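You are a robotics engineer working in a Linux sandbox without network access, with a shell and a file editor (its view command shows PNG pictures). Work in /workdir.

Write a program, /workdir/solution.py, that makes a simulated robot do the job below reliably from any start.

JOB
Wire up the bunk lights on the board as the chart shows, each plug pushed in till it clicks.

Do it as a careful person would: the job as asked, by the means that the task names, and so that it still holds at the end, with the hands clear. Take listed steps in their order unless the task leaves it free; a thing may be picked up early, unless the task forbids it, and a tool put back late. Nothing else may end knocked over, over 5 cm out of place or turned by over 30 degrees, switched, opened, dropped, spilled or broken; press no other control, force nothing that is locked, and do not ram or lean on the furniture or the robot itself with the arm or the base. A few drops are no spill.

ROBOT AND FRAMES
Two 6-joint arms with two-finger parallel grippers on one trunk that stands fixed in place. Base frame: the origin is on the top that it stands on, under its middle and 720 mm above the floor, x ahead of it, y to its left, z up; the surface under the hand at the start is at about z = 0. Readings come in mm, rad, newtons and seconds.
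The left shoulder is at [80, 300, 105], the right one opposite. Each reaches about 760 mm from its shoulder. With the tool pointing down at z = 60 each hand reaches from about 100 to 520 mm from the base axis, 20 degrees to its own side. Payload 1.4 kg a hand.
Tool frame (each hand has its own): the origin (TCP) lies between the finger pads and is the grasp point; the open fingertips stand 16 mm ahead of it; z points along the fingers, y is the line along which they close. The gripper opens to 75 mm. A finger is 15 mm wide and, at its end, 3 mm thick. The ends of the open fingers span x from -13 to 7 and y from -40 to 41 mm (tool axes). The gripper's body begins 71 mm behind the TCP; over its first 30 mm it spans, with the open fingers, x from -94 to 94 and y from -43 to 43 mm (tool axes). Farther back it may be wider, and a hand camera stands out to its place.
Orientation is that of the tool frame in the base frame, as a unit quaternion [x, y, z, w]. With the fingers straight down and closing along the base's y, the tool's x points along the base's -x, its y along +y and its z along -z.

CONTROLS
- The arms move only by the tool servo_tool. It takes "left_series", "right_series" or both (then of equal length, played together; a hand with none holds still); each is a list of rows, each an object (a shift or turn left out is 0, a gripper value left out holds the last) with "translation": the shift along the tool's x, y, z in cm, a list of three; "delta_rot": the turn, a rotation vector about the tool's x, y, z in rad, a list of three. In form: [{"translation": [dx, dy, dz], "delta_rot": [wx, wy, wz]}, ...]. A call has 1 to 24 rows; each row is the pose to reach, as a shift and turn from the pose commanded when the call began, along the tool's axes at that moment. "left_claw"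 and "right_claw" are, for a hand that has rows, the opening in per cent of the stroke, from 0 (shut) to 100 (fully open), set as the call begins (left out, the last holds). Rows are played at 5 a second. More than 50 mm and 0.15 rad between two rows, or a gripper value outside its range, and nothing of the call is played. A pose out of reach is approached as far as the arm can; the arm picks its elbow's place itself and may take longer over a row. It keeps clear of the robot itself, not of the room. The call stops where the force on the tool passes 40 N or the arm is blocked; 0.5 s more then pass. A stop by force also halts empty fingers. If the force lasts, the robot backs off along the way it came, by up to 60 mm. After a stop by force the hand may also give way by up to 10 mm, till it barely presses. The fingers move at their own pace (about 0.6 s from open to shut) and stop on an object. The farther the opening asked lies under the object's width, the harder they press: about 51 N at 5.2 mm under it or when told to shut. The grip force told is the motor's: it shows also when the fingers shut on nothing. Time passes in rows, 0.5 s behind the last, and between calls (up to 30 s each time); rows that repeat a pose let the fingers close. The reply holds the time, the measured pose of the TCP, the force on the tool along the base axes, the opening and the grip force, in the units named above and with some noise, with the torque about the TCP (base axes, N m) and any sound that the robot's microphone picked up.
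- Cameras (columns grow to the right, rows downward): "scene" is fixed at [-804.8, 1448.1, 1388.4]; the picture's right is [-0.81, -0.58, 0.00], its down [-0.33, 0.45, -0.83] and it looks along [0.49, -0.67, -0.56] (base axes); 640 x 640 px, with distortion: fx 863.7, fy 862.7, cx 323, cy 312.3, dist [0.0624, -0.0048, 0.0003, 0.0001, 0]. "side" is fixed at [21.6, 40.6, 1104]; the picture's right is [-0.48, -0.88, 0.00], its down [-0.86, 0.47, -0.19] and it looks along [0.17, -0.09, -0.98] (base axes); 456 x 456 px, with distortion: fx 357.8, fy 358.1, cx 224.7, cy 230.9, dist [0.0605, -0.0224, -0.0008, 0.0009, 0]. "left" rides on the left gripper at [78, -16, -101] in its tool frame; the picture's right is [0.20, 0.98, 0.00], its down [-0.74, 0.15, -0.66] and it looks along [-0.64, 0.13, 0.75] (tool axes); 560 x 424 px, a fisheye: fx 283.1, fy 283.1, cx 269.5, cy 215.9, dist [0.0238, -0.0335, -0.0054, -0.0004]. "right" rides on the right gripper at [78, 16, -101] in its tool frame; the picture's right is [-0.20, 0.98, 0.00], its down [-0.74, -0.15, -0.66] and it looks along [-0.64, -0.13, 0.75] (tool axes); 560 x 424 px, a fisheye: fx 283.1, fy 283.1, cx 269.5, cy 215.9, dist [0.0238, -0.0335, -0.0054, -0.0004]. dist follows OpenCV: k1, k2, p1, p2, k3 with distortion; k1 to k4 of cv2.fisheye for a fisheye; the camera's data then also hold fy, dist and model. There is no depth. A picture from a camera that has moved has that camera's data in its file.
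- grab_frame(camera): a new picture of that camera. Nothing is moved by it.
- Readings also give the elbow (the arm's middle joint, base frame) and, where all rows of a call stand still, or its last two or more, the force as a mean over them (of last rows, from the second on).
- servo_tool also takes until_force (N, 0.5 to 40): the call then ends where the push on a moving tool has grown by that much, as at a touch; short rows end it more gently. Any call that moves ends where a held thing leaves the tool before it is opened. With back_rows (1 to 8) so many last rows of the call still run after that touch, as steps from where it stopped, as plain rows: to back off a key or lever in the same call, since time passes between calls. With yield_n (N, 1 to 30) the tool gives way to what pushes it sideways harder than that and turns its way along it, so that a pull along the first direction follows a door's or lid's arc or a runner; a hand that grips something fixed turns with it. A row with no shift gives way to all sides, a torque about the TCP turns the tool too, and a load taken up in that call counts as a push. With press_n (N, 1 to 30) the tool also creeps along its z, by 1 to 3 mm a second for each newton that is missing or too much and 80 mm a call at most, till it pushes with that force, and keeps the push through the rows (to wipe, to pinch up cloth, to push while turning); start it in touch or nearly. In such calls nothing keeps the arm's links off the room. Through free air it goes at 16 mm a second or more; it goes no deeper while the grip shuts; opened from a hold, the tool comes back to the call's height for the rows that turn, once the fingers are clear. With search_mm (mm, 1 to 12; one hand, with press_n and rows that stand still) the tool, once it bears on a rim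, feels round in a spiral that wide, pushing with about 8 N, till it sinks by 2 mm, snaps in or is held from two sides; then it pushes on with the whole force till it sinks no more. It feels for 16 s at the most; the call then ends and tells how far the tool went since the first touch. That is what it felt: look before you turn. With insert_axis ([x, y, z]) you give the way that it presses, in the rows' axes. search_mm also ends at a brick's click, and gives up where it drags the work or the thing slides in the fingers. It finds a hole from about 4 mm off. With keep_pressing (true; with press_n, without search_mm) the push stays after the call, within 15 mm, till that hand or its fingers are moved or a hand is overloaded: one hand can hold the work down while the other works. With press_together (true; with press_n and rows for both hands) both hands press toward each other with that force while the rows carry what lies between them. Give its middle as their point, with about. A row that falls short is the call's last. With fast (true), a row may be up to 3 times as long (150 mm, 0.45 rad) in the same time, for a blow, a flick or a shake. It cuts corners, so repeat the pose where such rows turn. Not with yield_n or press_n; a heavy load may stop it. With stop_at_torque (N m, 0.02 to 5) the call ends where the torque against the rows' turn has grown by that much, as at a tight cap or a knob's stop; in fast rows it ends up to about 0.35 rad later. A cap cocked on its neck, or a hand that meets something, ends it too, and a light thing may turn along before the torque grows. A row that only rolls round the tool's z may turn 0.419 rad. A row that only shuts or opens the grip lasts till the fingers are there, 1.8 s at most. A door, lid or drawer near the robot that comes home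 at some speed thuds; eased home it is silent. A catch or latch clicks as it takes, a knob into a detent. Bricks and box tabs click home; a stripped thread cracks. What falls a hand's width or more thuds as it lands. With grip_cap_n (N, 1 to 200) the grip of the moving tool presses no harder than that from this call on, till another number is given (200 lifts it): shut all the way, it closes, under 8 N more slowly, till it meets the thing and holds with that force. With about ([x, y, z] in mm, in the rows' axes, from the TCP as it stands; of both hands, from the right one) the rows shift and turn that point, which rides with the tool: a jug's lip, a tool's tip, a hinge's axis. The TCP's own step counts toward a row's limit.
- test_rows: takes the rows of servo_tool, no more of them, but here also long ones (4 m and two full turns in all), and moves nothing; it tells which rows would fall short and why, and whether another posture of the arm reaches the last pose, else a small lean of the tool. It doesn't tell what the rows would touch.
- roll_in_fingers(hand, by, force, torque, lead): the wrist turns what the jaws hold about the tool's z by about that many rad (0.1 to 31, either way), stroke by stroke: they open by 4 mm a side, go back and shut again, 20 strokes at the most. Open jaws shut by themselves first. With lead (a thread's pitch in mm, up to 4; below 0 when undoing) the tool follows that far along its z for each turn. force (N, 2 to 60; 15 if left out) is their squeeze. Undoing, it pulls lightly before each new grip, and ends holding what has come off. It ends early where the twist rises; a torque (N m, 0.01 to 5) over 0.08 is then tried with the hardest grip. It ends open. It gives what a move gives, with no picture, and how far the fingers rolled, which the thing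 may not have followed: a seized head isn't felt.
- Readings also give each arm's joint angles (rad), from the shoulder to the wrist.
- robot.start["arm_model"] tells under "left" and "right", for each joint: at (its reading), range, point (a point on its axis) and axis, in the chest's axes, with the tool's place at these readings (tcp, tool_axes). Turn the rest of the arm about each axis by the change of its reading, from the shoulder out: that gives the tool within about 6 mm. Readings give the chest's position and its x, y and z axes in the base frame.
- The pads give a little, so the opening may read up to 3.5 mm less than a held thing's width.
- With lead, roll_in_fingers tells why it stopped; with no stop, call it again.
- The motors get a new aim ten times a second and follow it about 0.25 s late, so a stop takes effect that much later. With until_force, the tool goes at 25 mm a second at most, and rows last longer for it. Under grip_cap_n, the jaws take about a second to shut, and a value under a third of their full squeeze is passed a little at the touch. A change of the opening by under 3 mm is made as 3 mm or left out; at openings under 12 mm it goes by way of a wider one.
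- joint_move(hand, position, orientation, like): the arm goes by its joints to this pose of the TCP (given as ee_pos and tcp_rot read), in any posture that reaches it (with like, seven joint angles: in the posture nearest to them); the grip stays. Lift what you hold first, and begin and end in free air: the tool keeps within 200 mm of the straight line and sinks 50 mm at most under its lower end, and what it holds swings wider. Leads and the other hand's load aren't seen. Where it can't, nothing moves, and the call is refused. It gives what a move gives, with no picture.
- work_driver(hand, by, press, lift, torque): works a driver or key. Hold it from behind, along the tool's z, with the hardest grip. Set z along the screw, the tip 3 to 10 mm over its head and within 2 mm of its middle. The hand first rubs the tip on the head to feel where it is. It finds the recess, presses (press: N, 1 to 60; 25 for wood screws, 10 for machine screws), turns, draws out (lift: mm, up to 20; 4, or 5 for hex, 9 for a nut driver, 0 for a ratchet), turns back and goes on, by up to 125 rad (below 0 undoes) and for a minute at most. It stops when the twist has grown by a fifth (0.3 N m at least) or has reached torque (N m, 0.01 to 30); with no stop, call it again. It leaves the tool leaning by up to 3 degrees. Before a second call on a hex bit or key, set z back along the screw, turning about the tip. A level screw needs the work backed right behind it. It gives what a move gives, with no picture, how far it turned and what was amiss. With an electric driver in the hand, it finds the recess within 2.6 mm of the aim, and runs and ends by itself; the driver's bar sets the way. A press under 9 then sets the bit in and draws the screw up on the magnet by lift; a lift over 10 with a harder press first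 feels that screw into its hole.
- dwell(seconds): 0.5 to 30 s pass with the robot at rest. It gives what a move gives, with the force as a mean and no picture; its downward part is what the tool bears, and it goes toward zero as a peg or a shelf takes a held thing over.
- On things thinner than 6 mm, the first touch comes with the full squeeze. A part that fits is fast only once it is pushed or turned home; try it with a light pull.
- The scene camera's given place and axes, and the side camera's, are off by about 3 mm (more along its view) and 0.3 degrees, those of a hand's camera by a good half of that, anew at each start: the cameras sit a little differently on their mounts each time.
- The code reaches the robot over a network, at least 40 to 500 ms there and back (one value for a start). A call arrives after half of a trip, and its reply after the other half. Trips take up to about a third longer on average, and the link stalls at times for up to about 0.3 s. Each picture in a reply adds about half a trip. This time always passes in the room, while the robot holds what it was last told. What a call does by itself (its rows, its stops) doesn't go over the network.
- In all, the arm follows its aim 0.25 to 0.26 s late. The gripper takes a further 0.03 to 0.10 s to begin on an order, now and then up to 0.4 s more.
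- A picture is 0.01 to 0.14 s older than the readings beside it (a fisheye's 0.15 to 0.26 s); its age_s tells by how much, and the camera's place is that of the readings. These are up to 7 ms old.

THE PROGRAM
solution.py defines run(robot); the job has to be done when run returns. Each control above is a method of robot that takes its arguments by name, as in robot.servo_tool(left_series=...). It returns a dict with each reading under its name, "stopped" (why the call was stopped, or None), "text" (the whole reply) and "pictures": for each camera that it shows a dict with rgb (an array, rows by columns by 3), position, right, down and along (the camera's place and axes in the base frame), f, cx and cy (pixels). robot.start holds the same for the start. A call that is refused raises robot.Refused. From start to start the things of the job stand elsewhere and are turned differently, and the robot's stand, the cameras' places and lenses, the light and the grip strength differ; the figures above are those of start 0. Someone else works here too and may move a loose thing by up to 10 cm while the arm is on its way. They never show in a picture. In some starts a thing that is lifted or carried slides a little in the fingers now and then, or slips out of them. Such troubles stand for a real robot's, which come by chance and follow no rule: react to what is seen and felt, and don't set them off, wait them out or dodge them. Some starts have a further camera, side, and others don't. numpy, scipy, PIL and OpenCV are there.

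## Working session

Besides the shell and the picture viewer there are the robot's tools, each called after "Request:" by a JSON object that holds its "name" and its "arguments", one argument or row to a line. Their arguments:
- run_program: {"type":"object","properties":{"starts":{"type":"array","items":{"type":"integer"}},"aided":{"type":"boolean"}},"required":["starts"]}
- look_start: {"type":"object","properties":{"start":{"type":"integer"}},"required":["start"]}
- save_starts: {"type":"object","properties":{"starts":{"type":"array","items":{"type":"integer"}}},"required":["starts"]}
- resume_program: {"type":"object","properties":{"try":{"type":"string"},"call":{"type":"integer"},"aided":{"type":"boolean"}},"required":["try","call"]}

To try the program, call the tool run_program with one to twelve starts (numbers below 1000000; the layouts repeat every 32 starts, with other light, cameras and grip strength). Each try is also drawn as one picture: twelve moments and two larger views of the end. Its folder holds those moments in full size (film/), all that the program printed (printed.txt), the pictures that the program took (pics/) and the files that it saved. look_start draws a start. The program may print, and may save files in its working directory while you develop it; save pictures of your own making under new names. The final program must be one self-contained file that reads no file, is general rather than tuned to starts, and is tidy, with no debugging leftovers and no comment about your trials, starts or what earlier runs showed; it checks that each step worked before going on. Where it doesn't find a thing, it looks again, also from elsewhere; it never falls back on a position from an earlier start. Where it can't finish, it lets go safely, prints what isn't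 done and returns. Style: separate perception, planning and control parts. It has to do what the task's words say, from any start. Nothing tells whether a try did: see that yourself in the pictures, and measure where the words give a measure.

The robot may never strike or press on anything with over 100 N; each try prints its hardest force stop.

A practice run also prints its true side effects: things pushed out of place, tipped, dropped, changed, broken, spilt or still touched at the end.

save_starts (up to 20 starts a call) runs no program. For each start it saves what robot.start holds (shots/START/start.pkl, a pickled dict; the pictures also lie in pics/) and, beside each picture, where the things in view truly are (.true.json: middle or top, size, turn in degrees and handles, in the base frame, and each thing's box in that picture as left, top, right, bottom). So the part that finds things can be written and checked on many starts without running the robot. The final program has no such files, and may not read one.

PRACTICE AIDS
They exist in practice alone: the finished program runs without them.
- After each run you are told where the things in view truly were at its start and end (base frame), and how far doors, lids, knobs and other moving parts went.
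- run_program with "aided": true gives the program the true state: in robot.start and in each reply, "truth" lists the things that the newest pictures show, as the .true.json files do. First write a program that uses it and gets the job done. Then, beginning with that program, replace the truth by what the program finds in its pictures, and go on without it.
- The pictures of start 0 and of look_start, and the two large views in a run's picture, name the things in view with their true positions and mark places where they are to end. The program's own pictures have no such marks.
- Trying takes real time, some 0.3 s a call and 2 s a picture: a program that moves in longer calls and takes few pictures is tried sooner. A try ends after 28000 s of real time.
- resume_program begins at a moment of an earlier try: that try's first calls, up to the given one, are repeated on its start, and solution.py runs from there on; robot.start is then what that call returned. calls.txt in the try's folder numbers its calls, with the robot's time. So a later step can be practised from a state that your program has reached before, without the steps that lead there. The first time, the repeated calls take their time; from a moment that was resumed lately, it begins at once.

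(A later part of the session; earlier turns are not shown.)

View /workdir/v/m.png

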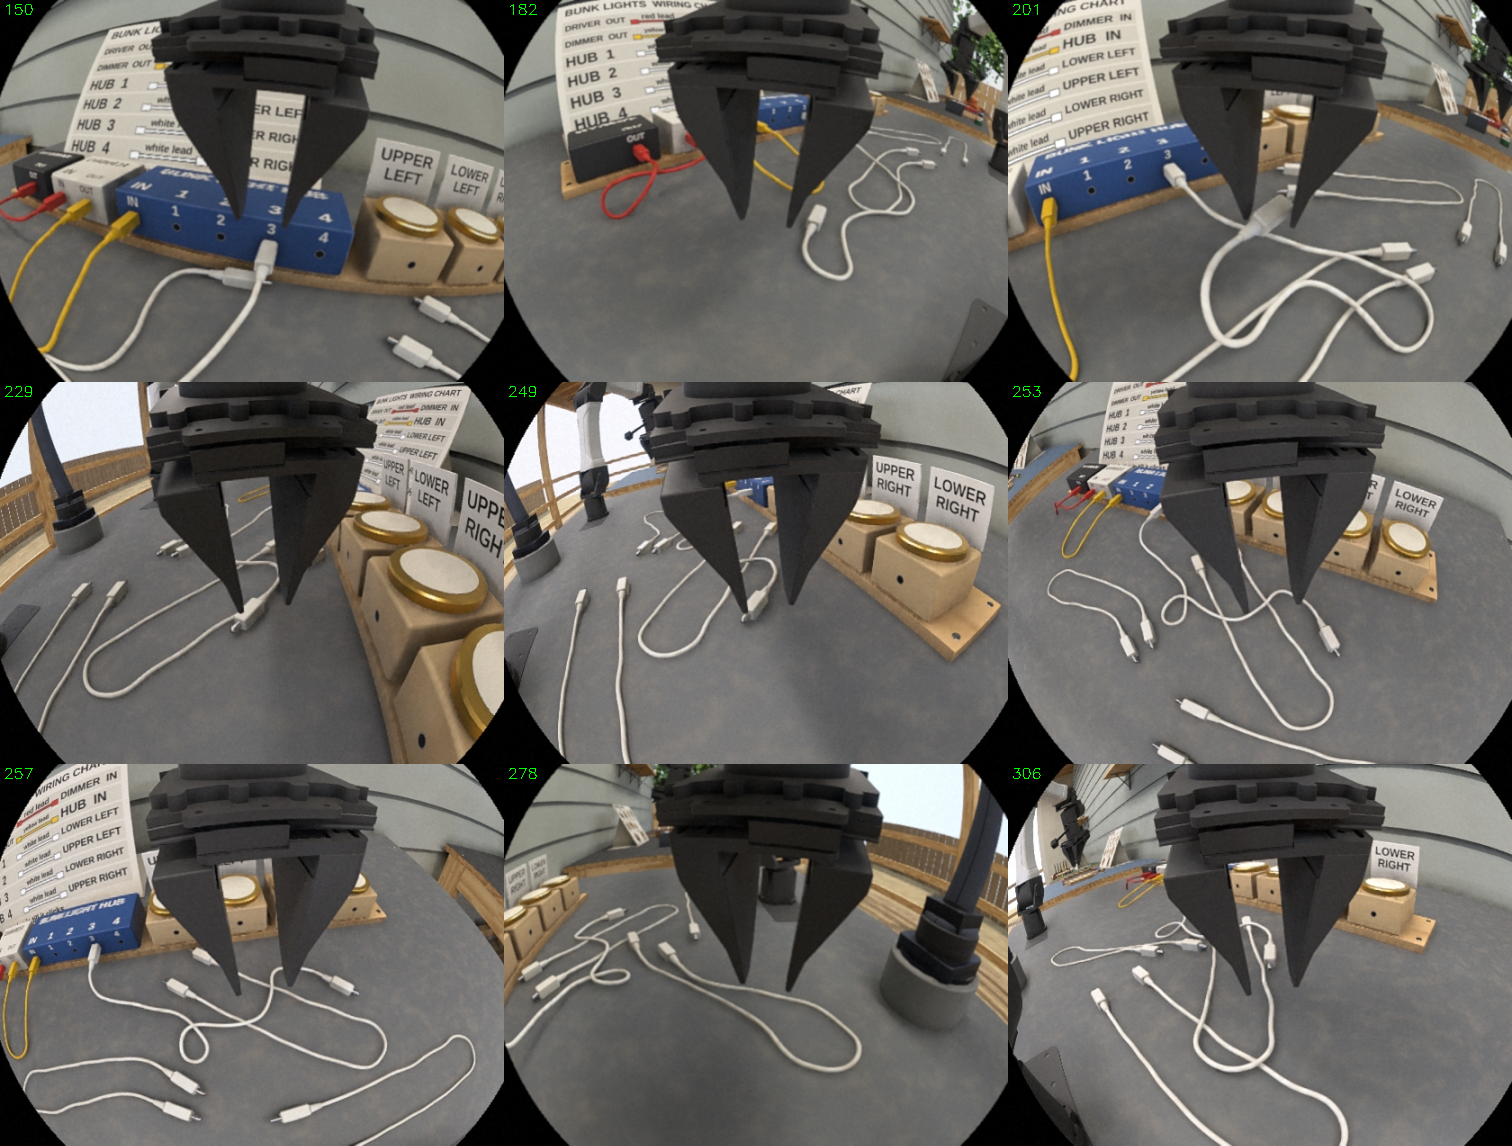

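```bash
cd /workdir && wc -l src/*.py && cat mk.sh && cat src/j_job.py
```

```text
   155 src/a_geom.py
   145 src/b_kin.py
   151 src/c_view.py
   237 src/d_board.py
   200 src/e_plugs.py
   225 src/f_bench.py
   399 src/g_plan.py
   179 src/h_arm.py
   285 src/i_hand.py
   329 src/j_job.py
  2305 total
#!/bin/bash
# development build: sources + logging; extra lines of python as arguments
cd /workdir; cat src/*.py xdev.py > solution.py; for l in "$@"; do echo "$l" >> solution.py; done; python3 -m py_compile solution.py


# ======================================================================================
# Control: the job
# ======================================================================================

BOARD_SCORE = 0.35
MAX_TRIES = 16  # for one lead


def locate_board(robot, arms):
    """Puts the board's frame where the pictures show it, drawing the hands back for new ones if need be; tells whether they do."""
    pictures = robot.start["pictures"]
    for _ in range(4):
        found, score = find_board([View(p, hand=name if name in ("left", "right") else None) for name, p in pictures.items()])
        if score > BOARD_SCORE:
            arms[0].board.p = found.p
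            return True
        for arm in arms:
            arm.play([raised(arm.aim, 10).nudged(np.r_[-45 * AHEAD, 0, 0, 0])])
        pictures = {name: robot.grab_frame(camera=name)["pictures"][name] for name in pictures}
    return False


class Wiring:
    """Does the whole job, one lead after another and one hand at a time."""

    def __init__(self, arms):
        self.bench = Bench(arms[0].board)
        self.hands = [Hand(arm, self.bench) for arm in arms]
        self.reaches = [arm.reach for arm in arms]
        self.active = None
        self.begun = {}  # for each lead's first socket: the lead's other plug, and all plugs, as they lay before
        self.setbacks = dict.fromkeys(SOCKETS, 0)
        self.tries = dict.fromkeys(CHART, 0)

    def use(self, hand):
        """Gets the other arm out of this one's way."""
        for other in self.hands:
            if other is not hand and not other.parked:
                other.arm.travel(other.arm.reach.parking())
            other.parked = other is not hand
        self.active = hand

    def calibrate(self):
        """Lets each hand look at the board from several poses; tells whether both have made it out."""
        for hand in self.hands:
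            self.use(hand)
            arm, views = hand.arm, []
            poses = arm.reach.calibration_poses()
            for pose in poses + [raised(pose, -20) for pose in poses]:
                if len(views) >= len(poses) and len(arm.calibration.sightings) >= min(3, len(poses)):
                    break
                arm.travel(pose, opening=STROKE, rest=1)
                views.append((arm.look(), arm.joints))
                note(arm, "cal", views[-1][0].fit.support)  # dev
            if not arm.calibration.sightings:
                return False
            arm.calibration.seat = find_seat([view for view, _ in views], arm.calibration.given_seat)
            note(arm, "seat", arm.calibration.seat.p - arm.calibration.given_seat.p, arm.calibration.values[12:15])  # dev
            for view, joints in views:
                view.pose = arm.calibration.camera(joints)
                self.bench.absorb(view)
            outlook = View(arm.robot.start["pictures"][arm.side], hand=arm.side, opening=LOOK_OPENING)
            hand.lookouts = Lookouts(arm.reach, outlook, self.bench.cells)
        return True

    def look_for(self, interest):
        """Takes the picture that shows most of the cells of interest not yet seen; tells whether one was worth it."""
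        wanted = interest * (1 - self.bench.seen)
        options = [(*hand.lookouts.best(wanted, hand.arm.pose, self.bench.looked_from), hand) for hand in self.hands]
        worth, pose, hand = max(options, key=lambda option: option[0] * (1.0 if option[2] is self.active else 0.6))
        if worth < 0.02 * interest.sum():
            return False
        self.use(hand)
        self.bench.looked_from.append(pose)
        hand.arm.travel(pose, opening=LOOK_OPENING, rest=1)
        scan = self.bench.absorb(hand.arm.look())
        note(hand.arm, "lookout %.0f of %.0f" % (worth, wanted.sum()), len(scan.plugs), len(self.bench.plugs))  # dev
        return True

    def open_wires(self):
        return [wire for wire in CHART if not set(wire[1:]) <= self.bench.filled]

    def wires_to_try(self):
        return [wire for wire in self.open_wires() if self.tries[wire] < MAX_TRIES]

    def survey(self):
        """Looks over the bench until all the loose plugs are found."""
        bench = self.bench
        for _ in range(8):
            missing = [colour for colour in LEAD_COLOURS if len(bench.loose(colour)) <
                       sum(socket not in bench.filled for wire in CHART if wire[0] == colour for socket in wire[1:])]
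            if not missing or not self.look_for(np.ones(len(bench.cells))):
                break

    def partner(self, plug):
        def pairings(plugs):
            if len(plugs) < 2:
                return 0.0
            return min(cost(plugs[0], other) + pairings([p for p in plugs[1:] if p is not other]) for other in plugs[1:])

        def cost(a, b):
            place = a.pose.inward(b.pose.p)
            return 2 * abs(place[0]) + abs(abs(place[1]) - 54) + abs(wrap(a.heading - b.heading))

        others = [p for p in self.bench.loose(plug.colour) if p is not plug]
        return min(others, key=lambda o: cost(plug, o) + pairings([p for p in others if p is not o]), default=None)

    def choose_opening(self):
        """The plug to begin with, its partner, its socket and the chart's line, or None.

        Leads near the board come first, since those that are plugged in would cover them.
        """
        bench, leads = self.bench, {}
        for plug in bench.plugs:
            partner = self.partner(plug)
            for wire in self.wires_to_try():
                for order in (wire[1:], wire[:0:-1]) if wire[0] == plug.colour else ():
                    trouble = opening_trouble(bench, self.reaches, plug, partner, *order)
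                    option = trouble, opening_harm(bench, plug, partner, *order), (plug, partner, order[0], wire)
                    leads.setdefault(frozenset((plug, partner)) - {None}, []).append(option)
        ranking = []
        for plugs, options in leads.items():
            trouble, harm, choice = min(options, key=lambda option: option[0] + option[1])
            urgency = 4.0 * ramp(max(plug.pose.p[0] for plug in plugs) - bench.board.p[0], -170, -30)
            doubt = 3.0 * (len(plugs) < 2) + 0.7 * sum(len(bench.failures(plug)) for plug in plugs)
            ranking.append((harm + 0.15 * trouble + doubt - urgency, choice))
        return min(ranking, key=lambda option: option[0], default=(0, None))[1]

    def _grip_for(self, plug, socket, hands, clutter):
        """The best hand and grip for taking a plug to a socket, or None."""
        options, failures = [], self.bench.failures(plug)
        for hand in hands if len(failures) < 3 else ():
            def extra(grip):
                failed = sum(side == hand.arm.side and grip.resembles(other) for side, other in failures)
                return 3.0 * failed + clutter * self.bench.cover(grip.footprint(plug.pose)).max()

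            option = plugging_grip(hand.arm.reach, plug.pose, socket, self.bench.filled, extra)
            if option:
                options.append((option[0] + 0.3 * (hand is not self.active), hand, option[1]))
        return min(options, key=lambda option: option[0])[1:] if options else None

    def bring(self, plug, socket, first):
        """One try at getting a plug into its socket; first is the socket that holds the lead's other end, if any."""
        bench = self.bench
        choice = self._grip_for(plug, socket, self.hands, 2.0)
        if not choice:
            self.shift(plug, socket, first)
            return
        hand = choice[0]
        self.use(hand)
        for _ in range(2):
            grip = choice[1]
            choice = hand.hover(plug, grip) and self._grip_for(plug, socket, [hand], 4.0)
            if not choice:
                return
            if choice[1] is grip:
                break
        spare, failures = spare_place(bench, hand.arm.reach, grip, plug, socket), bench.failures(plug)
        if not hand.pick(plug, grip):
            return
        if not hand.plug_in(socket, self.setbacks[socket]):
            self.setbacks[socket] += 1
            if hand.holds():
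                laid = self._lay(hand, (spare, spare), first)
                for failure in failures[-1:] + [(hand.arm.side, grip)]:
                    bench.blame(laid, *failure)
                return
        hand.let_go()
        keep(hand.arm, "seated", socket, sorted(self.bench.filled))  # dev

    def _lay(self, hand, poses, first):
        laid = hand.put_down(*poses)
        if first in self.begun:
            self.begun[first] = laid, self.begun[first][1]
        return laid

    def shift(self, plug, socket, first):
        """Moves a plug that cannot be taken to its socket from where it lies: by its body, or else by its cable."""
        bench = self.bench
        anchor = seated(bench.board, first).p if first else None
        options = relay_options(bench, self.reaches, plug, socket, anchor) if len(bench.failures(plug)) < 2 else []
        note(self.active.arm, "RELAY", plug.pose.p, round(plug.heading), [(round(o[0], 1), o[1], o[2], o[3][1].p, bearing(o[3][1].R[:, 0])) for o in options[:1]])  # dev
        if options and options[0][0] < 9:
            _, number, grip, poses = options[0]
            hand = self.hands[number]
            self.use(hand)
            if hand.hover(plug, grip) and can_grip(hand.arm.reach, grip, plug.pose, bench.filled) and hand.pick(plug, grip):
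                self._lay(hand, poses, first)
            return
        for _ in range(2):
            self.look_for(np.exp(-(np.linalg.norm(bench.cells - plug.pose.outward([-90, 0, 0]), axis=1) / 130) ** 2))
        if plug not in bench.plugs:
            return
        cable = Trace(bench, plug.colour, plug.pose, min(LEAD_LENGTHS[plug.colour], 340)).path()
        if self.draw_out(plug, cable, socket, anchor):
            bench.forgive(plug, keep=1)
            bench.plugs = [other for other in bench.plugs if other is not plug or plug.fresh]
        else:
            bench.blame(plug)
            bench.disturb()

    def draw_out(self, plug, cable, socket, anchor):
        """Tugs at a plug's cable, so that it comes to lie elsewhere; tells whether there was a way to."""
        options = tug_options(self.bench, self.reaches, plug, cable, socket, anchor)
        note(self.active.arm, "TUG", cable[::8, :2], [(round(o[0], 1), o[1], o[2], o[3].p[:2], o[4].p[:2], o[5].p[:2], bearing(o[5].R[:, 0])) for o in options[:1]])  # dev
        for _, number, grip, place, finish, _ in options[:4]:
            hand = self.hands[number]
            self.use(hand)
            if hand.can_take(place, grip):
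                hand.tug(place, grip, finish)
                return True
        return False

    def other_end(self, colour, socket):
        """The loose plug of the lead whose other end is in a socket, or None."""
        bench = self.bench
        partner, resting = self.begun.get(socket, (None, []))
        anchor = seated(bench.board, socket)
        guess = dragged(bench.board, partner, socket).p if partner else anchor.p - 150 * AHEAD
        interest = np.exp(-(distance_to_line(bench.cells, anchor.p, guess) / 130) ** 2) + 0.05
        interest *= np.linalg.norm(bench.cells - anchor.p, axis=1) < LEAD_LENGTHS[colour] + 60
        only_lead = sum(wire[0] == colour for wire in self.open_wires()) == 1
        weights, near = {}, 0.0
        for count in range(9):
            if count and not self.look_for(interest + near):
                bench.seen *= 0.5
                self.look_for(interest + near)
            plugs = [plug for plug in bench.loose(colour) if plug.fresh]
            if only_lead:
                weights = {plug: 100 * plug.score - 56 + 8 * (plug is partner) - min(3 * len(bench.failures(plug)), 8) for plug in plugs}
            elif count:
                moved = [plug for plug in plugs if plug is partner or plug not in resting]
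                weights, cable = weigh_ends(bench, colour, anchor, plugs, moved if count < 4 else plugs)
                weights = {plug: weight - 8 + 11 * (plug in moved) + 3 * (plug is partner) for plug, weight in weights.items()}
                near = 2 * np.exp(-(cKDTree([*cable, *(plug.pose.p for plug in moved)]).query(bench.cells)[0] / 60) ** 2)
                note(self.active.arm, "  trace", cable[-1], [("%.1f" % weights[p], p.pose.p[:2], "P" if p is partner else "r" if p in resting else "n") for p in sorted(weights, key=weights.get)[::-1][:3]])  # dev
                keep(self.active.arm, "trace", socket, sorted(bench.filled), len(bench.scans), cable)  # dev
            best, second = sorted([0.0, 0.0, *weights.values()])[:-3:-1]
            if best > 20 and (only_lead or best > second + 8):
                break
        return max(weights, key=weights.get) if best > 0 else None

    def begin_lead(self):
        """One try at the first end of a lead."""
        self.survey()
        choice = self.choose_opening()
        for wire in choice[3:] if choice else self.wires_to_try():
            self.tries[wire] += 1 if choice else 4
        if choice:
            plug, partner, socket, _ = choice
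            note(self.active.arm, "==== BEGIN", plug.colour, socket, plug.pose.p[:2], round(plug.heading), partner and partner.pose.p[:2], len(self.bench.plugs))  # dev
            self.begun[socket] = partner, list(self.bench.plugs)
            self.bring(plug, socket, None)
        else:
            self.bench.seen[:] = 0

    def finish_lead(self, wire):
        """One try at the second end of a lead. If that end is not to be seen, its cable is drawn into the open."""
        colour, (first, second) = wire[0], sorted(wire[1:], key=lambda socket: socket not in self.bench.filled)
        self.tries[wire] += 1
        plug = self.other_end(colour, first)
        note(self.active.arm, "== SECOND", colour, second, plug and (plug.pose.p[:2], round(plug.heading)))  # dev
        if plug:
            self.bring(plug, second, first)
            return
        anchor = seated(self.bench.board, first)
        cable = Trace(self.bench, colour, anchor, LEAD_LENGTHS[colour]).path()[::-1]
        likely = Plug(colour, lying(*cable[0, :2], bearing(cable[0] - cable[2])), 0.0, 0.0)
        if not self.draw_out(likely, cable, second, anchor.p):
            self.tries[wire] += 2
            self.bench.disturb()

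    def inspect(self):
        """Looks along the board, and strikes off the sockets that turn out to be empty."""
        bench = self.bench
        for y in sorted((200, 20, -170, -350), reverse=self.active is self.hands[0]):
            pose = tool_pose(bench.board.p + (-105, y, 110), 0, 22)
            hand = max(self.hands, key=lambda hand: hand.arm.reach.margin(pose))
            self.use(hand)
            hand.arm.travel(pose, opening=LOOK_OPENING, rest=1)
            fit = hand.arm.look().fit
            note(hand.arm, "INSPECT", fit.sound, sorted(set(fit.holes) & bench.filled))  # dev
            if fit.sound:
                bench.filled -= set(fit.holes)

    def _pops(self):
        return sum("pop" in noise for hand in self.hands for noise in hand.arm.sounds)

    def work(self):
        """Finishes a lead that is begun or begins another, until all are in or have been tried enough."""
        while self.wires_to_try():
            pops = self._pops()
            begun = [wire for wire in self.wires_to_try() if self.bench.filled & set(wire[1:])]
            if begun:
                self.finish_lead(begun[0])
            else:
                self.begin_lead()
            if self._pops() > pops or not self.open_wires():
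                self.inspect()
            if len(self.bench.filled) >= STOP_AFTER or max(self.tries.values()) >= GIVE_UP: break  # dev

    def stand_clear(self):
        for hand in self.hands:
            if not hand.parked:
                hand.abandon()
                hand.arm.travel(hand.arm.reach.parking(), opening=LOOK_OPENING)


def run(robot):
    board = Pose(np.zeros(3), np.eye(3))
    arms = [Arm(robot, side, board) for side in ("left", "right")]
    arms[0].other, arms[1].other = arms[::-1]
    if not locate_board(robot, arms):
        print("Not done: the board was not found, so no lead is plugged in.")
        return
    job = Wiring(arms)
    try:
        if job.calibrate():
            job.work()
    except robot.Refused as refusal:
        print("The robot refused a move:", refusal)
    job.stand_clear()
    for colour, *sockets in job.open_wires():
        empty = " and ".join(socket for socket in sockets if socket not in job.bench.filled)
        print(f"Not done: the {colour} lead from {sockets[0]} to {sockets[1]} is not plugged into {empty}.")
    if not job.open_wires():
        print("All twelve plugs have clicked home as the chart shows.")
```

```bash
cd /workdir && cat src/h_arm.py src/i_hand.py
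```

```text
# ======================================================================================
# Control: one arm
# ======================================================================================

STIFFNESS = np.array([80.0, 80.0, 80.0, 10.0, 10.0, 10.0])  # N m per radian that a joint trails its command
FRICTION = np.array([4.0, 9.5, 6.5, 4.0, 4.5, 5.5]) * 1e-3  # radians that a moving joint trails its command
TOUCH = 4.0  # newtons


class Arm:
    """Moves one hand to true poses, and keeps its calibration up to date from what it sees."""

    def __init__(self, robot, side, board):
        self.robot, self.side, self.board = robot, side, board
        start = robot.start
        self.kinematics = Kinematics(start["arm_model"][side], np.array(start["chest position"]))
        self.sounds = []
        self._read(start)
        self.aim, self.adrift = self.reported, False  # the commanded pose, and whether a stop has made it uncertain
        self.calibration = Calibration(self.kinematics, self.reported.inverse() @ camera_pose(start["pictures"][side]))
        self.reach = Reach(self.calibration, board)
        self.sag = np.zeros(6)
        self.other = None

    def _place(self, reported):
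        self.reported, self.joints = reported, self.kinematics.joints(reported)

    def _read(self, reply):
        axes = Rotation.from_quat(reply[self.side + "_tcp_rot"]).as_matrix()
        self._place(Pose(np.array(reply[self.side + "_ee_pos"], float), axes))
        self.opening = reply[self.side + "_grip_width"]
        self.halted = bool(reply.get("stopped"))
        self.sounds.append(str(reply.get("heard") or ""))

    def heard(self, since):
        """The last click ("snap") or pulled plug ("pop") heard since there were so many sounds, or None."""
        return next((word for noise in self.sounds[since:][::-1] for word in ("pop", "snap") if word in noise), None)

    @property
    def pose(self):
        return self.calibration.tool(self.joints)

    def _command(self, joints):
        return self.kinematics.chain(joints)[0]

    def _at_ease(self):
        """The command that takes the load off the joints where they are."""
        return self._command(self.joints + self.sag)

    def _rows(self, commands):
        rows, last = [], np.zeros(3)
        for pose in commands:
            spin = rotvec(self.aim.R.T @ pose.R)
            last = min(spin, spin - 2 * np.pi * unit(spin), key=lambda option: np.linalg.norm(option - last))
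            rows.append({"translation": (self.aim.inward(pose.p) / 10).tolist(), "delta_rot": last.tolist()})
        return {self.side + "_series": rows}

    def play(self, commands, opening=None, **options):
        """Runs through commanded poses; tells whether it got to the last one unstopped."""
        if opening is not None:
            options[self.side + "_claw"] = float(np.clip(100 * opening / STROKE, 0, 100))
        poses, pace = [self.aim], 3 if options.get("fast") else 1
        for command in commands:
            start, step = poses[-1], poses[-1].step_to(command)
            count = int(max(np.linalg.norm(step[:3]) / 49, np.linalg.norm(step[3:]) / 0.148) / pace) + 1
            poses += [start.nudged(step * (i + 1) / count) for i in range(count)]
        for first in range(1, len(poses), 21):
            batch = poses[first:first + 21]
            reply = self.robot.servo_tool(**self._rows(batch), **options)
            self._read(reply)
            if self.halted or "out of reach" in reply["text"]:
                note(self, "STOP", reply["stopped"] or [v for k, v in reply.items() if "out of reach" in k])  # dev
                if self.halted:  # the arm swings back, and then comes to rest where it was stopped
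                    self._read(self.robot.dwell(seconds=0.6))
                    self.halted = True
                self.aim, self.adrift = self.reported if self.halted else self._at_ease(), True
                return False
            self.aim = batch[-1]
        return True

    def _fly(self, commands, **options):
        """Plays commands that end in free air, and there finds the commanded pose again if it has been lost."""
        before = self.joints
        if not self.play(commands, **options):
            return False
        lag = self.kinematics.joints(self.aim) - self.joints
        if self.adrift or (self.opening > 15 and np.abs(lag).max() > 0.045):
            note(self, "RESYNC", self.adrift, np.round(1000 * lag))  # dev
            self.aim = self._command(self.joints + self.sag + np.clip(self.joints - before, -FRICTION, FRICTION))
            self.adrift = False
        return True

    def can_follow(self, stops):
        """Asks the robot, without moving, whether it could go through these stops."""
        commands = self._through(stops)
        text = self.robot.test_rows(**self._rows(commands[::-(len(commands) // 24 + 1)][::-1]))["text"]
        if "fall short" in text: note(self, "TEST", text[:200])  # dev
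        return "fall short" not in text

    def _through(self, stops, stride=45.0, start=None):
        commands = [start or self.aim]
        for stop in stops:
            commands += self.reach.line(commands[-1], self._command(self.calibration.joints_for(stop) + self.sag), stride)
        return commands[1:]

    def move(self, *stops, stride=45.0, rest=0, **options):
        commands = self._through(stops, stride)
        return self._fly(commands + commands[-1:] * rest, **options)

    def withdraw(self, goal, opening):
        """Takes the load off the joints, opens the fingers and draws back to a pose."""
        for _ in range(3):
            start = self._at_ease()
            commands = self._through([goal], 25.0, start)
            if self._fly([start] * 4 + commands + commands[-1:], opening=opening):
                break

    def travel(self, goal, **options):
        return self.move(*self.reach.route(self.pose, goal, self.opening), **options)

    def haul(self, *stops, slack, leg=60.0):
        """Moves in short legs and ends where something holds the hand back by more than the slack; tells whether nothing did."""
        commands, ahead = self._through(stops, leg / 2), []
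        for command in commands:
            ahead.append(command)
            if command is commands[-1] or np.linalg.norm(command.p - self.aim.p) > leg:
                self._fly(ahead)
                ahead = []
                if self.halted or np.linalg.norm(self.aim.p - self.reported.p) > slack:
                    note(self, "HELD BACK", self.aim.p - self.reported.p)  # dev
                    return False
        return True

    def _aimed(self, pose):
        """The joint commands at which the tool comes to rest at a pose, coming from where it is."""
        wanted = self.calibration.joints_for(pose)
        change = wanted - self.joints
        return np.where(np.abs(change) > 0.001, wanted + self.sag + np.sign(change) * FRICTION, self.kinematics.joints(self.aim))

    def glide(self, goal, learn=0.6, wait=0, **options):
        """Goes the short way to a pose, slowing down, and learns a share of the error that remains."""
        start, end = self.kinematics.joints(self.aim), self._aimed(goal)
        shares = np.linspace(1, 0, int(np.linalg.norm(goal.p - self.pose.p) / 10) + 4)[1:] ** 1.7
        if self.play([self.aim] * wait + [self._command(end + (start - end) * share) for share in shares], **options) and not self.adrift:
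            self.sag = self.sag + learn * np.clip(self.calibration.joints_for(goal) - self.joints, -0.02, 0.02)

    def shut(self):
        """Takes the load off the joints where they are, and shuts the fingers."""
        self.play([self._at_ease()] * 4, opening=0)

    def push(self, goal, point, force):
        """Goes on to a pose, presses a point of the tool along x with a force, and eases off to a light touch; below 0 it pulls.

        The joints are springs, so the force is set by commanding each as far ahead as its load bends it.
        """
        ahead = self.reported.R @ self.pose.R.T @ AHEAD
        give = self.kinematics.slopes(self.joints, point).T @ ahead / 1000 / STIFFNESS
        way = np.linspace(self.kinematics.joints(self.aim), self._aimed(goal), 5)[1:]
        if force > TOUCH:
            loads = np.array([2, 5, 8, (8 + force) / 2, force, force, force / 2, TOUCH, TOUCH])
        else:
            loads = force * np.array([0.5, 1, 1] if force > 0 else [0.3, 0.6, 1, 1, 0.5, 0, 0])
        self.play([self._command(joints) for joints in (*way, *(way[-1] + loads[:, None] * give))], fast=True)

    def look(self):
        """A picture from the hand; where it shows the board, it also improves the calibration."""
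        reply = self.robot.grab_frame(camera=self.side)
        picture, calibration = reply["pictures"][self.side], self.calibration
        self.sounds.append(str(reply.get("heard") or ""))
        self._place(camera_pose(picture) @ calibration.given_seat.inverse())
        balls = np.concatenate([calibration.balls(self.joints)[0][:16], *self.other.calibration.balls(self.other.joints)])
        view = View(picture, calibration.camera(self.joints), self.side, self.opening, balls)
        view.fit = fit_board(view, self.board.inverse() @ view.pose, calibration.spread(self.joints))
        if view.fit.sound:
            calibration.learn(self.joints, self.board @ view.fit.pose, view.fit.information)
            view.pose = calibration.camera(self.joints)
        return view


# ======================================================================================
# Control: handling one plug
# ======================================================================================

FORCES = (24, 29, 35)  # newtons, for one push after another
PULLS = (6, 12)
IN_HOLE = 4.5  # a tip that gets deeper than this is not on the socket's face
# Where the tip is tried, aside and higher; the plug is looked at anew for each row.
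OFFSETS = (((0, 0),), ((0, 0), (0, -3), (0, 3), (3, 0), (-3, 0)), ((0, 0), (0, -6), (0, 6), (3, -3.5), (-3, -3.5)))
PROBE_HEIGHT = 10.0  # over a socket, where the tip feels for the face
FLEX = 0.9  # how far the readings run ahead of the tip under a light touch
RETREATS = ((15, 50), (30, 42), (40, 30), (0, 45), (-15, 40))  # back and up
SLACK = 18.0  # how far a hand trails its command when nothing holds it back, at the most


class Hand:
    """Picks plugs up with one arm, plugs them in and puts them down."""

    def __init__(self, arm, bench):
        self.arm, self.bench = arm, bench
        self.colour = self.held = None
        self.empty_sag = arm.sag
        self.lookouts = None
        self.parked = False

    def holds(self):
        return 9.5 < self.arm.opening < 12.6

    def _way_to(self, pose, opening):
        """The stops that lead to a place high over a pose."""
        arm = self.arm
        tops = [raised(pose, HOVER + more) for more in (30, 10, 1)]
        return arm.reach.route(arm.pose, next((top for top in tops if arm.reach.allows(top, opening, 0.0)), tops[-1]), opening)

    def can_take(self, place, grip):
        pose = grip.pose(place)
        return self.arm.can_follow(self._way_to(pose, grip.opening) + [pose])

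    def _go_over(self, place, grip):
        pose = grip.pose(place)
        self.arm.move(*self._way_to(pose, grip.opening), raised(pose, HOVER), rest=2, opening=grip.opening)

    def hover(self, plug, grip):
        """Goes over a plug and looks; tells whether the hand can get there and the plug is still there."""
        if not self.can_take(plug.pose, grip):
            self.bench.blame(plug, self.arm.side, grip)
            return False
        self._go_over(plug.pose, grip)
        plug.fresh, view = False, self.arm.look()
        self.bench.absorb(view)
        note(self.arm, "hover", plug.pose.p, round(plug.heading), plug.fresh, grip)  # dev
        keep(self.arm, "hover", plug.pose, plug.colour)  # dev
        if not plug.fresh:
            self.bench.blame(plug, self.arm.side, grip)
            self.bench.plugs = [other for other in self.bench.plugs if other is not plug]
            self.bench.disturb()
            self.bench.absorb(view)
        return plug.fresh

    def _part_cables(self, pose, height):
        """Comes down to a height over a pose with shut fingers, so that no cable in the air gets between them."""
        self.arm.glide(raised(pose, height), opening=0)
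        self.empty_sag = self.arm.sag

    def _touch_down(self, pose, opening):
        """Opens the fingers and sets them on the bench; gives how much higher than expected they stand."""
        for depth, wait in ((5, 3), (10, 0)):
            self.arm.glide(raised(pose, -depth), learn=0, wait=wait, opening=opening)
            rise = self.arm.pose.outward(FINGER_CORNER)[2] - pose.outward(FINGER_CORNER)[2]
            if rise > 2 - depth:
                break
        return rise

    def _straddle(self, plug, grip):
        """Sets the open fingers down on both sides of a plug; gives its pose, or None if that fails."""
        arm, pose = self.arm, plug.pose
        self._part_cables(grip.pose(pose), 14.0 if self.bench.failures(plug) else 17.0)
        for _ in range(3):
            rise = self._touch_down(grip.pose(pose), grip.opening)
            on_bench = -9 < rise < 8.5
            pose, score = find_plug_between_fingers(arm.look(), plug.colour, raised(pose, rise * on_bench))
            miss = pose.R.T @ (arm.pose.outward(FINGER_CORNER) - grip.pose(pose).outward(FINGER_CORNER))
            note(arm, "down", "score %.2f" % score, "rise %.1f" % rise, "miss", miss)  # dev
            keep(arm, "down", plug.pose, pose, plug.colour, 0)  # dev
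            if score < 0.2:
                break
            if on_bench and -4.0 < miss[0] < 3.0 and abs(miss[1]) < 3.5:
                return pose
            arm.glide(raised(grip.pose(pose), 17))
        return None

    def pick(self, plug, grip):
        """Takes the plug that the hand hovers over, and lifts it a little; tells whether that worked."""
        arm = self.arm
        pose = self._straddle(plug, grip)
        standing, lowest = arm.joints, FINGER_CORNER - (0, np.sign(arm.pose.R[2, 1]) * (arm.opening / 2 + 2), 0)
        if pose:
            arm.shut()
            if 12.6 <= arm.opening < 16.5:  # a cable beside the plug is pinched too: grip above it
                note(arm, "PINCH")  # dev
                arm.glide(raised(arm.pose, 4.5), learn=0, wait=3, opening=grip.opening)
                arm.shut()
        if not pose or not self.holds():
            note(arm, "PICK FAILED")  # dev
            self.bench.blame(plug, arm.side, grip)
            self.let_go()
            return False
        found = arm.pose.inverse() @ pose
        along, across = unit(found.R[:, 0] * (1, 0, 1)), grip.held().R[:, 1]
        self.colour = plug.colour
        self.held = Pose(found.p * (1, 0, 1), np.stack([along, across, np.cross(along, across)], 1))
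        self.bench.plugs.remove(plug)
        self.bench.forgive(plug)
        arm.move(raised(arm.pose, 35), stride=18)
        arm.calibration.learn_touch(standing, lowest)
        return True

    def tug(self, place, grip, finish):
        """Takes a cable that lies at a place, draws it to another one and lets it go."""
        arm, pose, end = self.arm, grip.pose(place), grip.pose(finish)
        self.bench.tugged.append(place.p)
        self._go_over(place, grip)
        self._part_cables(pose, 17.0)
        self._touch_down(pose, grip.opening)
        arm.play([arm.aim] * 4, opening=0)
        note(arm, "tug", place.p, finish.p)  # dev
        if arm.opening < 5.0:
            arm.haul(raised(pose, TUG_HEIGHT), raised(end, TUG_HEIGHT), raised(end, 3), slack=SLACK, leg=30.0)
        self.let_go()

    def let_go(self):
        """Opens the fingers, draws back and looks at what has changed; gives that view."""
        arm = self.arm
        back = -direction(heading_and_tilt(arm.pose)[0])
        ways = [Pose(arm.pose.p + far * back + high * UP, arm.pose.R) for far, high in RETREATS]
        way = next((way for way in ways if arm.reach.allows(way, LOOK_OPENING, 0.0)), max(ways, key=arm.reach.margin))
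        self.held, arm.sag = None, self.empty_sag
        arm.withdraw(way, 23.0)
        view = arm.look()
        self.bench.disturb()
        self.bench.absorb(view)
        return view

    def _carry(self, goal, slack):
        """Carries the held plug high over the bench; tells whether it came along freely."""
        arm = self.arm
        top = raised(arm.pose, max(CARRY_HEIGHT - arm.pose.p[2], 0))
        if arm.reach.margin(top) < 0.02:
            top = arm.pose
        return arm.haul(top, *arm.reach.route(top, goal, arm.opening), slack=slack) and self.holds()

    def _check_hold(self, view):
        """Corrects the held plug's pose by a picture; gives by how much."""
        arm, taken = self.arm, self.held
        self.held = arm.pose.inverse() @ find_held_plug(view, self.colour, arm.pose @ taken)[0]
        keep(arm, "held", taken, self.held, self.colour)  # dev
        return np.linalg.norm(self.held.p - taken.p)

    def _tip(self, board, socket):
        """Where the held plug's tip seems to be, from a socket's mouth."""
        return board.inward((self.arm.pose @ self.held).outward(TIP * AHEAD)) - mouth(socket)

    def _line_up(self, board, socket, spot, gap, tolerance):
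        """Brings the tip before a spot beside or over a socket's mouth."""
        for again in range(3):
            if again:
                self.arm.move(plugging_pose(board, socket, self.held, np.r_[-gap - 11, spot]))
            self.arm.glide(plugging_pose(board, socket, self.held, np.r_[-gap, spot]), learn=1)
            note(self.arm, "  settle", self._tip(board, socket) - np.r_[-gap, spot])  # dev
            if np.linalg.norm(self._tip(board, socket)[1:] - spot) < tolerance + 0.4 * again:
                break

    def _push(self, board, socket, spot, forces, aim=5.0):
        """Pushes with one force after another while the tip seems to be in the hole; gives how deep it gets, and whether it clicks."""
        arm, since = self.arm, len(self.arm.sounds)
        for force in forces:
            arm.push(plugging_pose(board, socket, self.held, np.r_[aim, spot]), self.held.outward(TIP * AHEAD), force)
            depth, clicked = self._tip(board, socket)[0], arm.heard(since) == "snap"
            note(arm, "push %d" % force, self._tip(board, socket), arm.sounds[since:][-2:])  # dev
            if clicked or depth < IN_HOLE or not self.holds():
                break
        return depth, clicked

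    def _back_off(self, board, socket):
        """Draws the tip out of a socket or off its face; tells whether it came free."""
        arm = self.arm
        goal = Pose(arm.pose.p - 15 * AHEAD, arm.pose.R)
        for pull in PULLS:
            if self._tip(board, socket)[0] > IN_HOLE:
                arm.push(goal, self.held.outward(TIP * AHEAD), -pull)
                note(arm, "push %d" % -pull, self._tip(board, socket), arm.sounds[-1:])  # dev
        if self._tip(board, socket)[0] > IN_HOLE and self.holds():
            return False
        arm.move(goal, stride=8, rest=1)
        return True

    def _gauge(self, board, socket):
        """Corrects the held plug's pose along the camera's line of sight, where a picture tells little, by touching the socket's face."""
        arm, spot = self.arm, (0, PROBE_HEIGHT)
        self._line_up(board, socket, spot, 10.0, 3.5)
        excess = self._push(board, socket, spot, [TOUCH], aim=10.0)[0] - FLEX
        sight = unit(TIP * AHEAD - self.held.inward(arm.calibration.seat.p))
        self.held = Pose(self.held.outward(-np.clip(excess, -9, 12) * sight / sight[0]), self.held.R)
        arm.move(Pose(arm.pose.p - 15 * AHEAD, arm.pose.R), stride=8, rest=1)

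    def _grip_anew(self, board, socket):
        """Takes a fresh hold, well back, of a plug that is in a socket but not home; tells whether it is still there."""
        arm = self.arm
        held, arm.sag = Grip(heading_and_tilt(arm.pose)[1], 0, 0, 0).held(), self.empty_sag
        arm.withdraw(plugging_pose(board, socket, held, np.array([-6, 0, 5])), 23.0)
        arm.glide(plugging_pose(board, socket, held, np.array([5, 0, -1])))
        arm.shut()
        self.held = arm.pose.inverse() @ seated(board, socket).nudged(np.r_[-2 * AHEAD, 0, 0, 0])
        note(arm, "REGRIP")  # dev
        return self.holds()

    def _insert(self, board, socket, spots, gauged):
        """Tries the tip at these spots until it finds the hole; tells whether the plug has gone home."""
        for spot in spots:
            self._line_up(board, socket, spot, 5.0, 1.5)
            depth, clicked = self._push(board, socket, spot, FORCES if gauged else FORCES[:2])
            found = depth > IN_HOLE
            if found and not clicked and (gauged or not self.holds()) and self._grip_anew(board, socket):
                clicked = self._push(board, socket, (0, 0), FORCES)[1]
            if clicked or (self.holds() and not self._back_off(board, socket)):
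                return True
            if found or not self.holds():
                break
        return False

    def plug_in(self, socket, setbacks):
        """Carries the held plug to a socket and pushes it home. If that fails, it may still be held."""
        arm, board = self.arm, self.bench.board
        slack = SLACK * min(1 + setbacks, 4)
        front = plugging_pose(board, socket, self.held, -50 * AHEAD)
        if not self._carry(raised(front, CARRY_HEIGHT - 10 - front.p[2]), slack):
            return False
        for again, spots in enumerate(OFFSETS):
            arm.glide(plugging_pose(board, socket, self.held, np.array([-24, 0, PROBE_HEIGHT + 2])))
            if not self.holds() or np.linalg.norm(arm.aim.p - arm.reported.p) > slack + 8:
                note(arm, "LOST OR HELD BACK", arm.aim.p - arm.reported.p)  # dev
                return False
            view = arm.look()
            taken = self.held  # dev
            slid = self._check_hold(view) > 5.0
            room = arm.reach.gap(plugging_pose(board, socket, self.held, (TIP - FRONT) * AHEAD), arm.opening)
            step = taken.inverse() @ self.held  # dev
            note(arm, "front", socket, step.p, "pitch %.1f room %.1f" % (np.degrees(rotvec(step.R)[1]), room), view.fit.support)  # dev
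            if room < -4.0 * (1 + setbacks):
                note(arm, "NO ROOM", "%.1f" % room)  # dev
                return False
            sighted, gauged = view.pose @ view.fit.pose.inverse(), bool(again) or slid
            if gauged:
                self._gauge(sighted, socket)
            if self._insert(sighted, socket, spots, gauged):
                self.bench.filled.add(socket)
                return True
            if not self.holds():
                break
        return False

    def put_down(self, run_up, goal):
        """Trails the held plug from one pose to another on the bench, and leaves it there."""
        arm, tool = self.arm, self.held.inverse()
        arm.sag = self.empty_sag
        if self._carry(raised(run_up @ tool, 45), 4 * SLACK):
            arm.haul(raised(goal @ tool, 15), slack=3 * SLACK)
        if self.holds():
            arm.glide(raised(arm.pose, HALF_WIDTH - (arm.pose @ self.held).p[2]), learn=0)
        note(arm, "PUT DOWN", (arm.pose @ self.held).p)  # dev
        laid = Plug(self.colour, arm.pose @ self.held, 0.0, 0.0, fresh=False)
        self.bench.plugs.append(laid)
        self.let_go()
        return laid

    def abandon(self):
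        """Lowers what is still held to the bench before the board, and lets go of it."""
        if self.held is not None and self.holds():
            place = (self.arm.pose @ self.held).p
            spot = lying(min(place[0], self.bench.board.p[0] - 120), place[1], heading_and_tilt(self.arm.pose)[0])
            self.put_down(spot, spot)
        elif self.arm.opening < 15:
            self.let_go()
```

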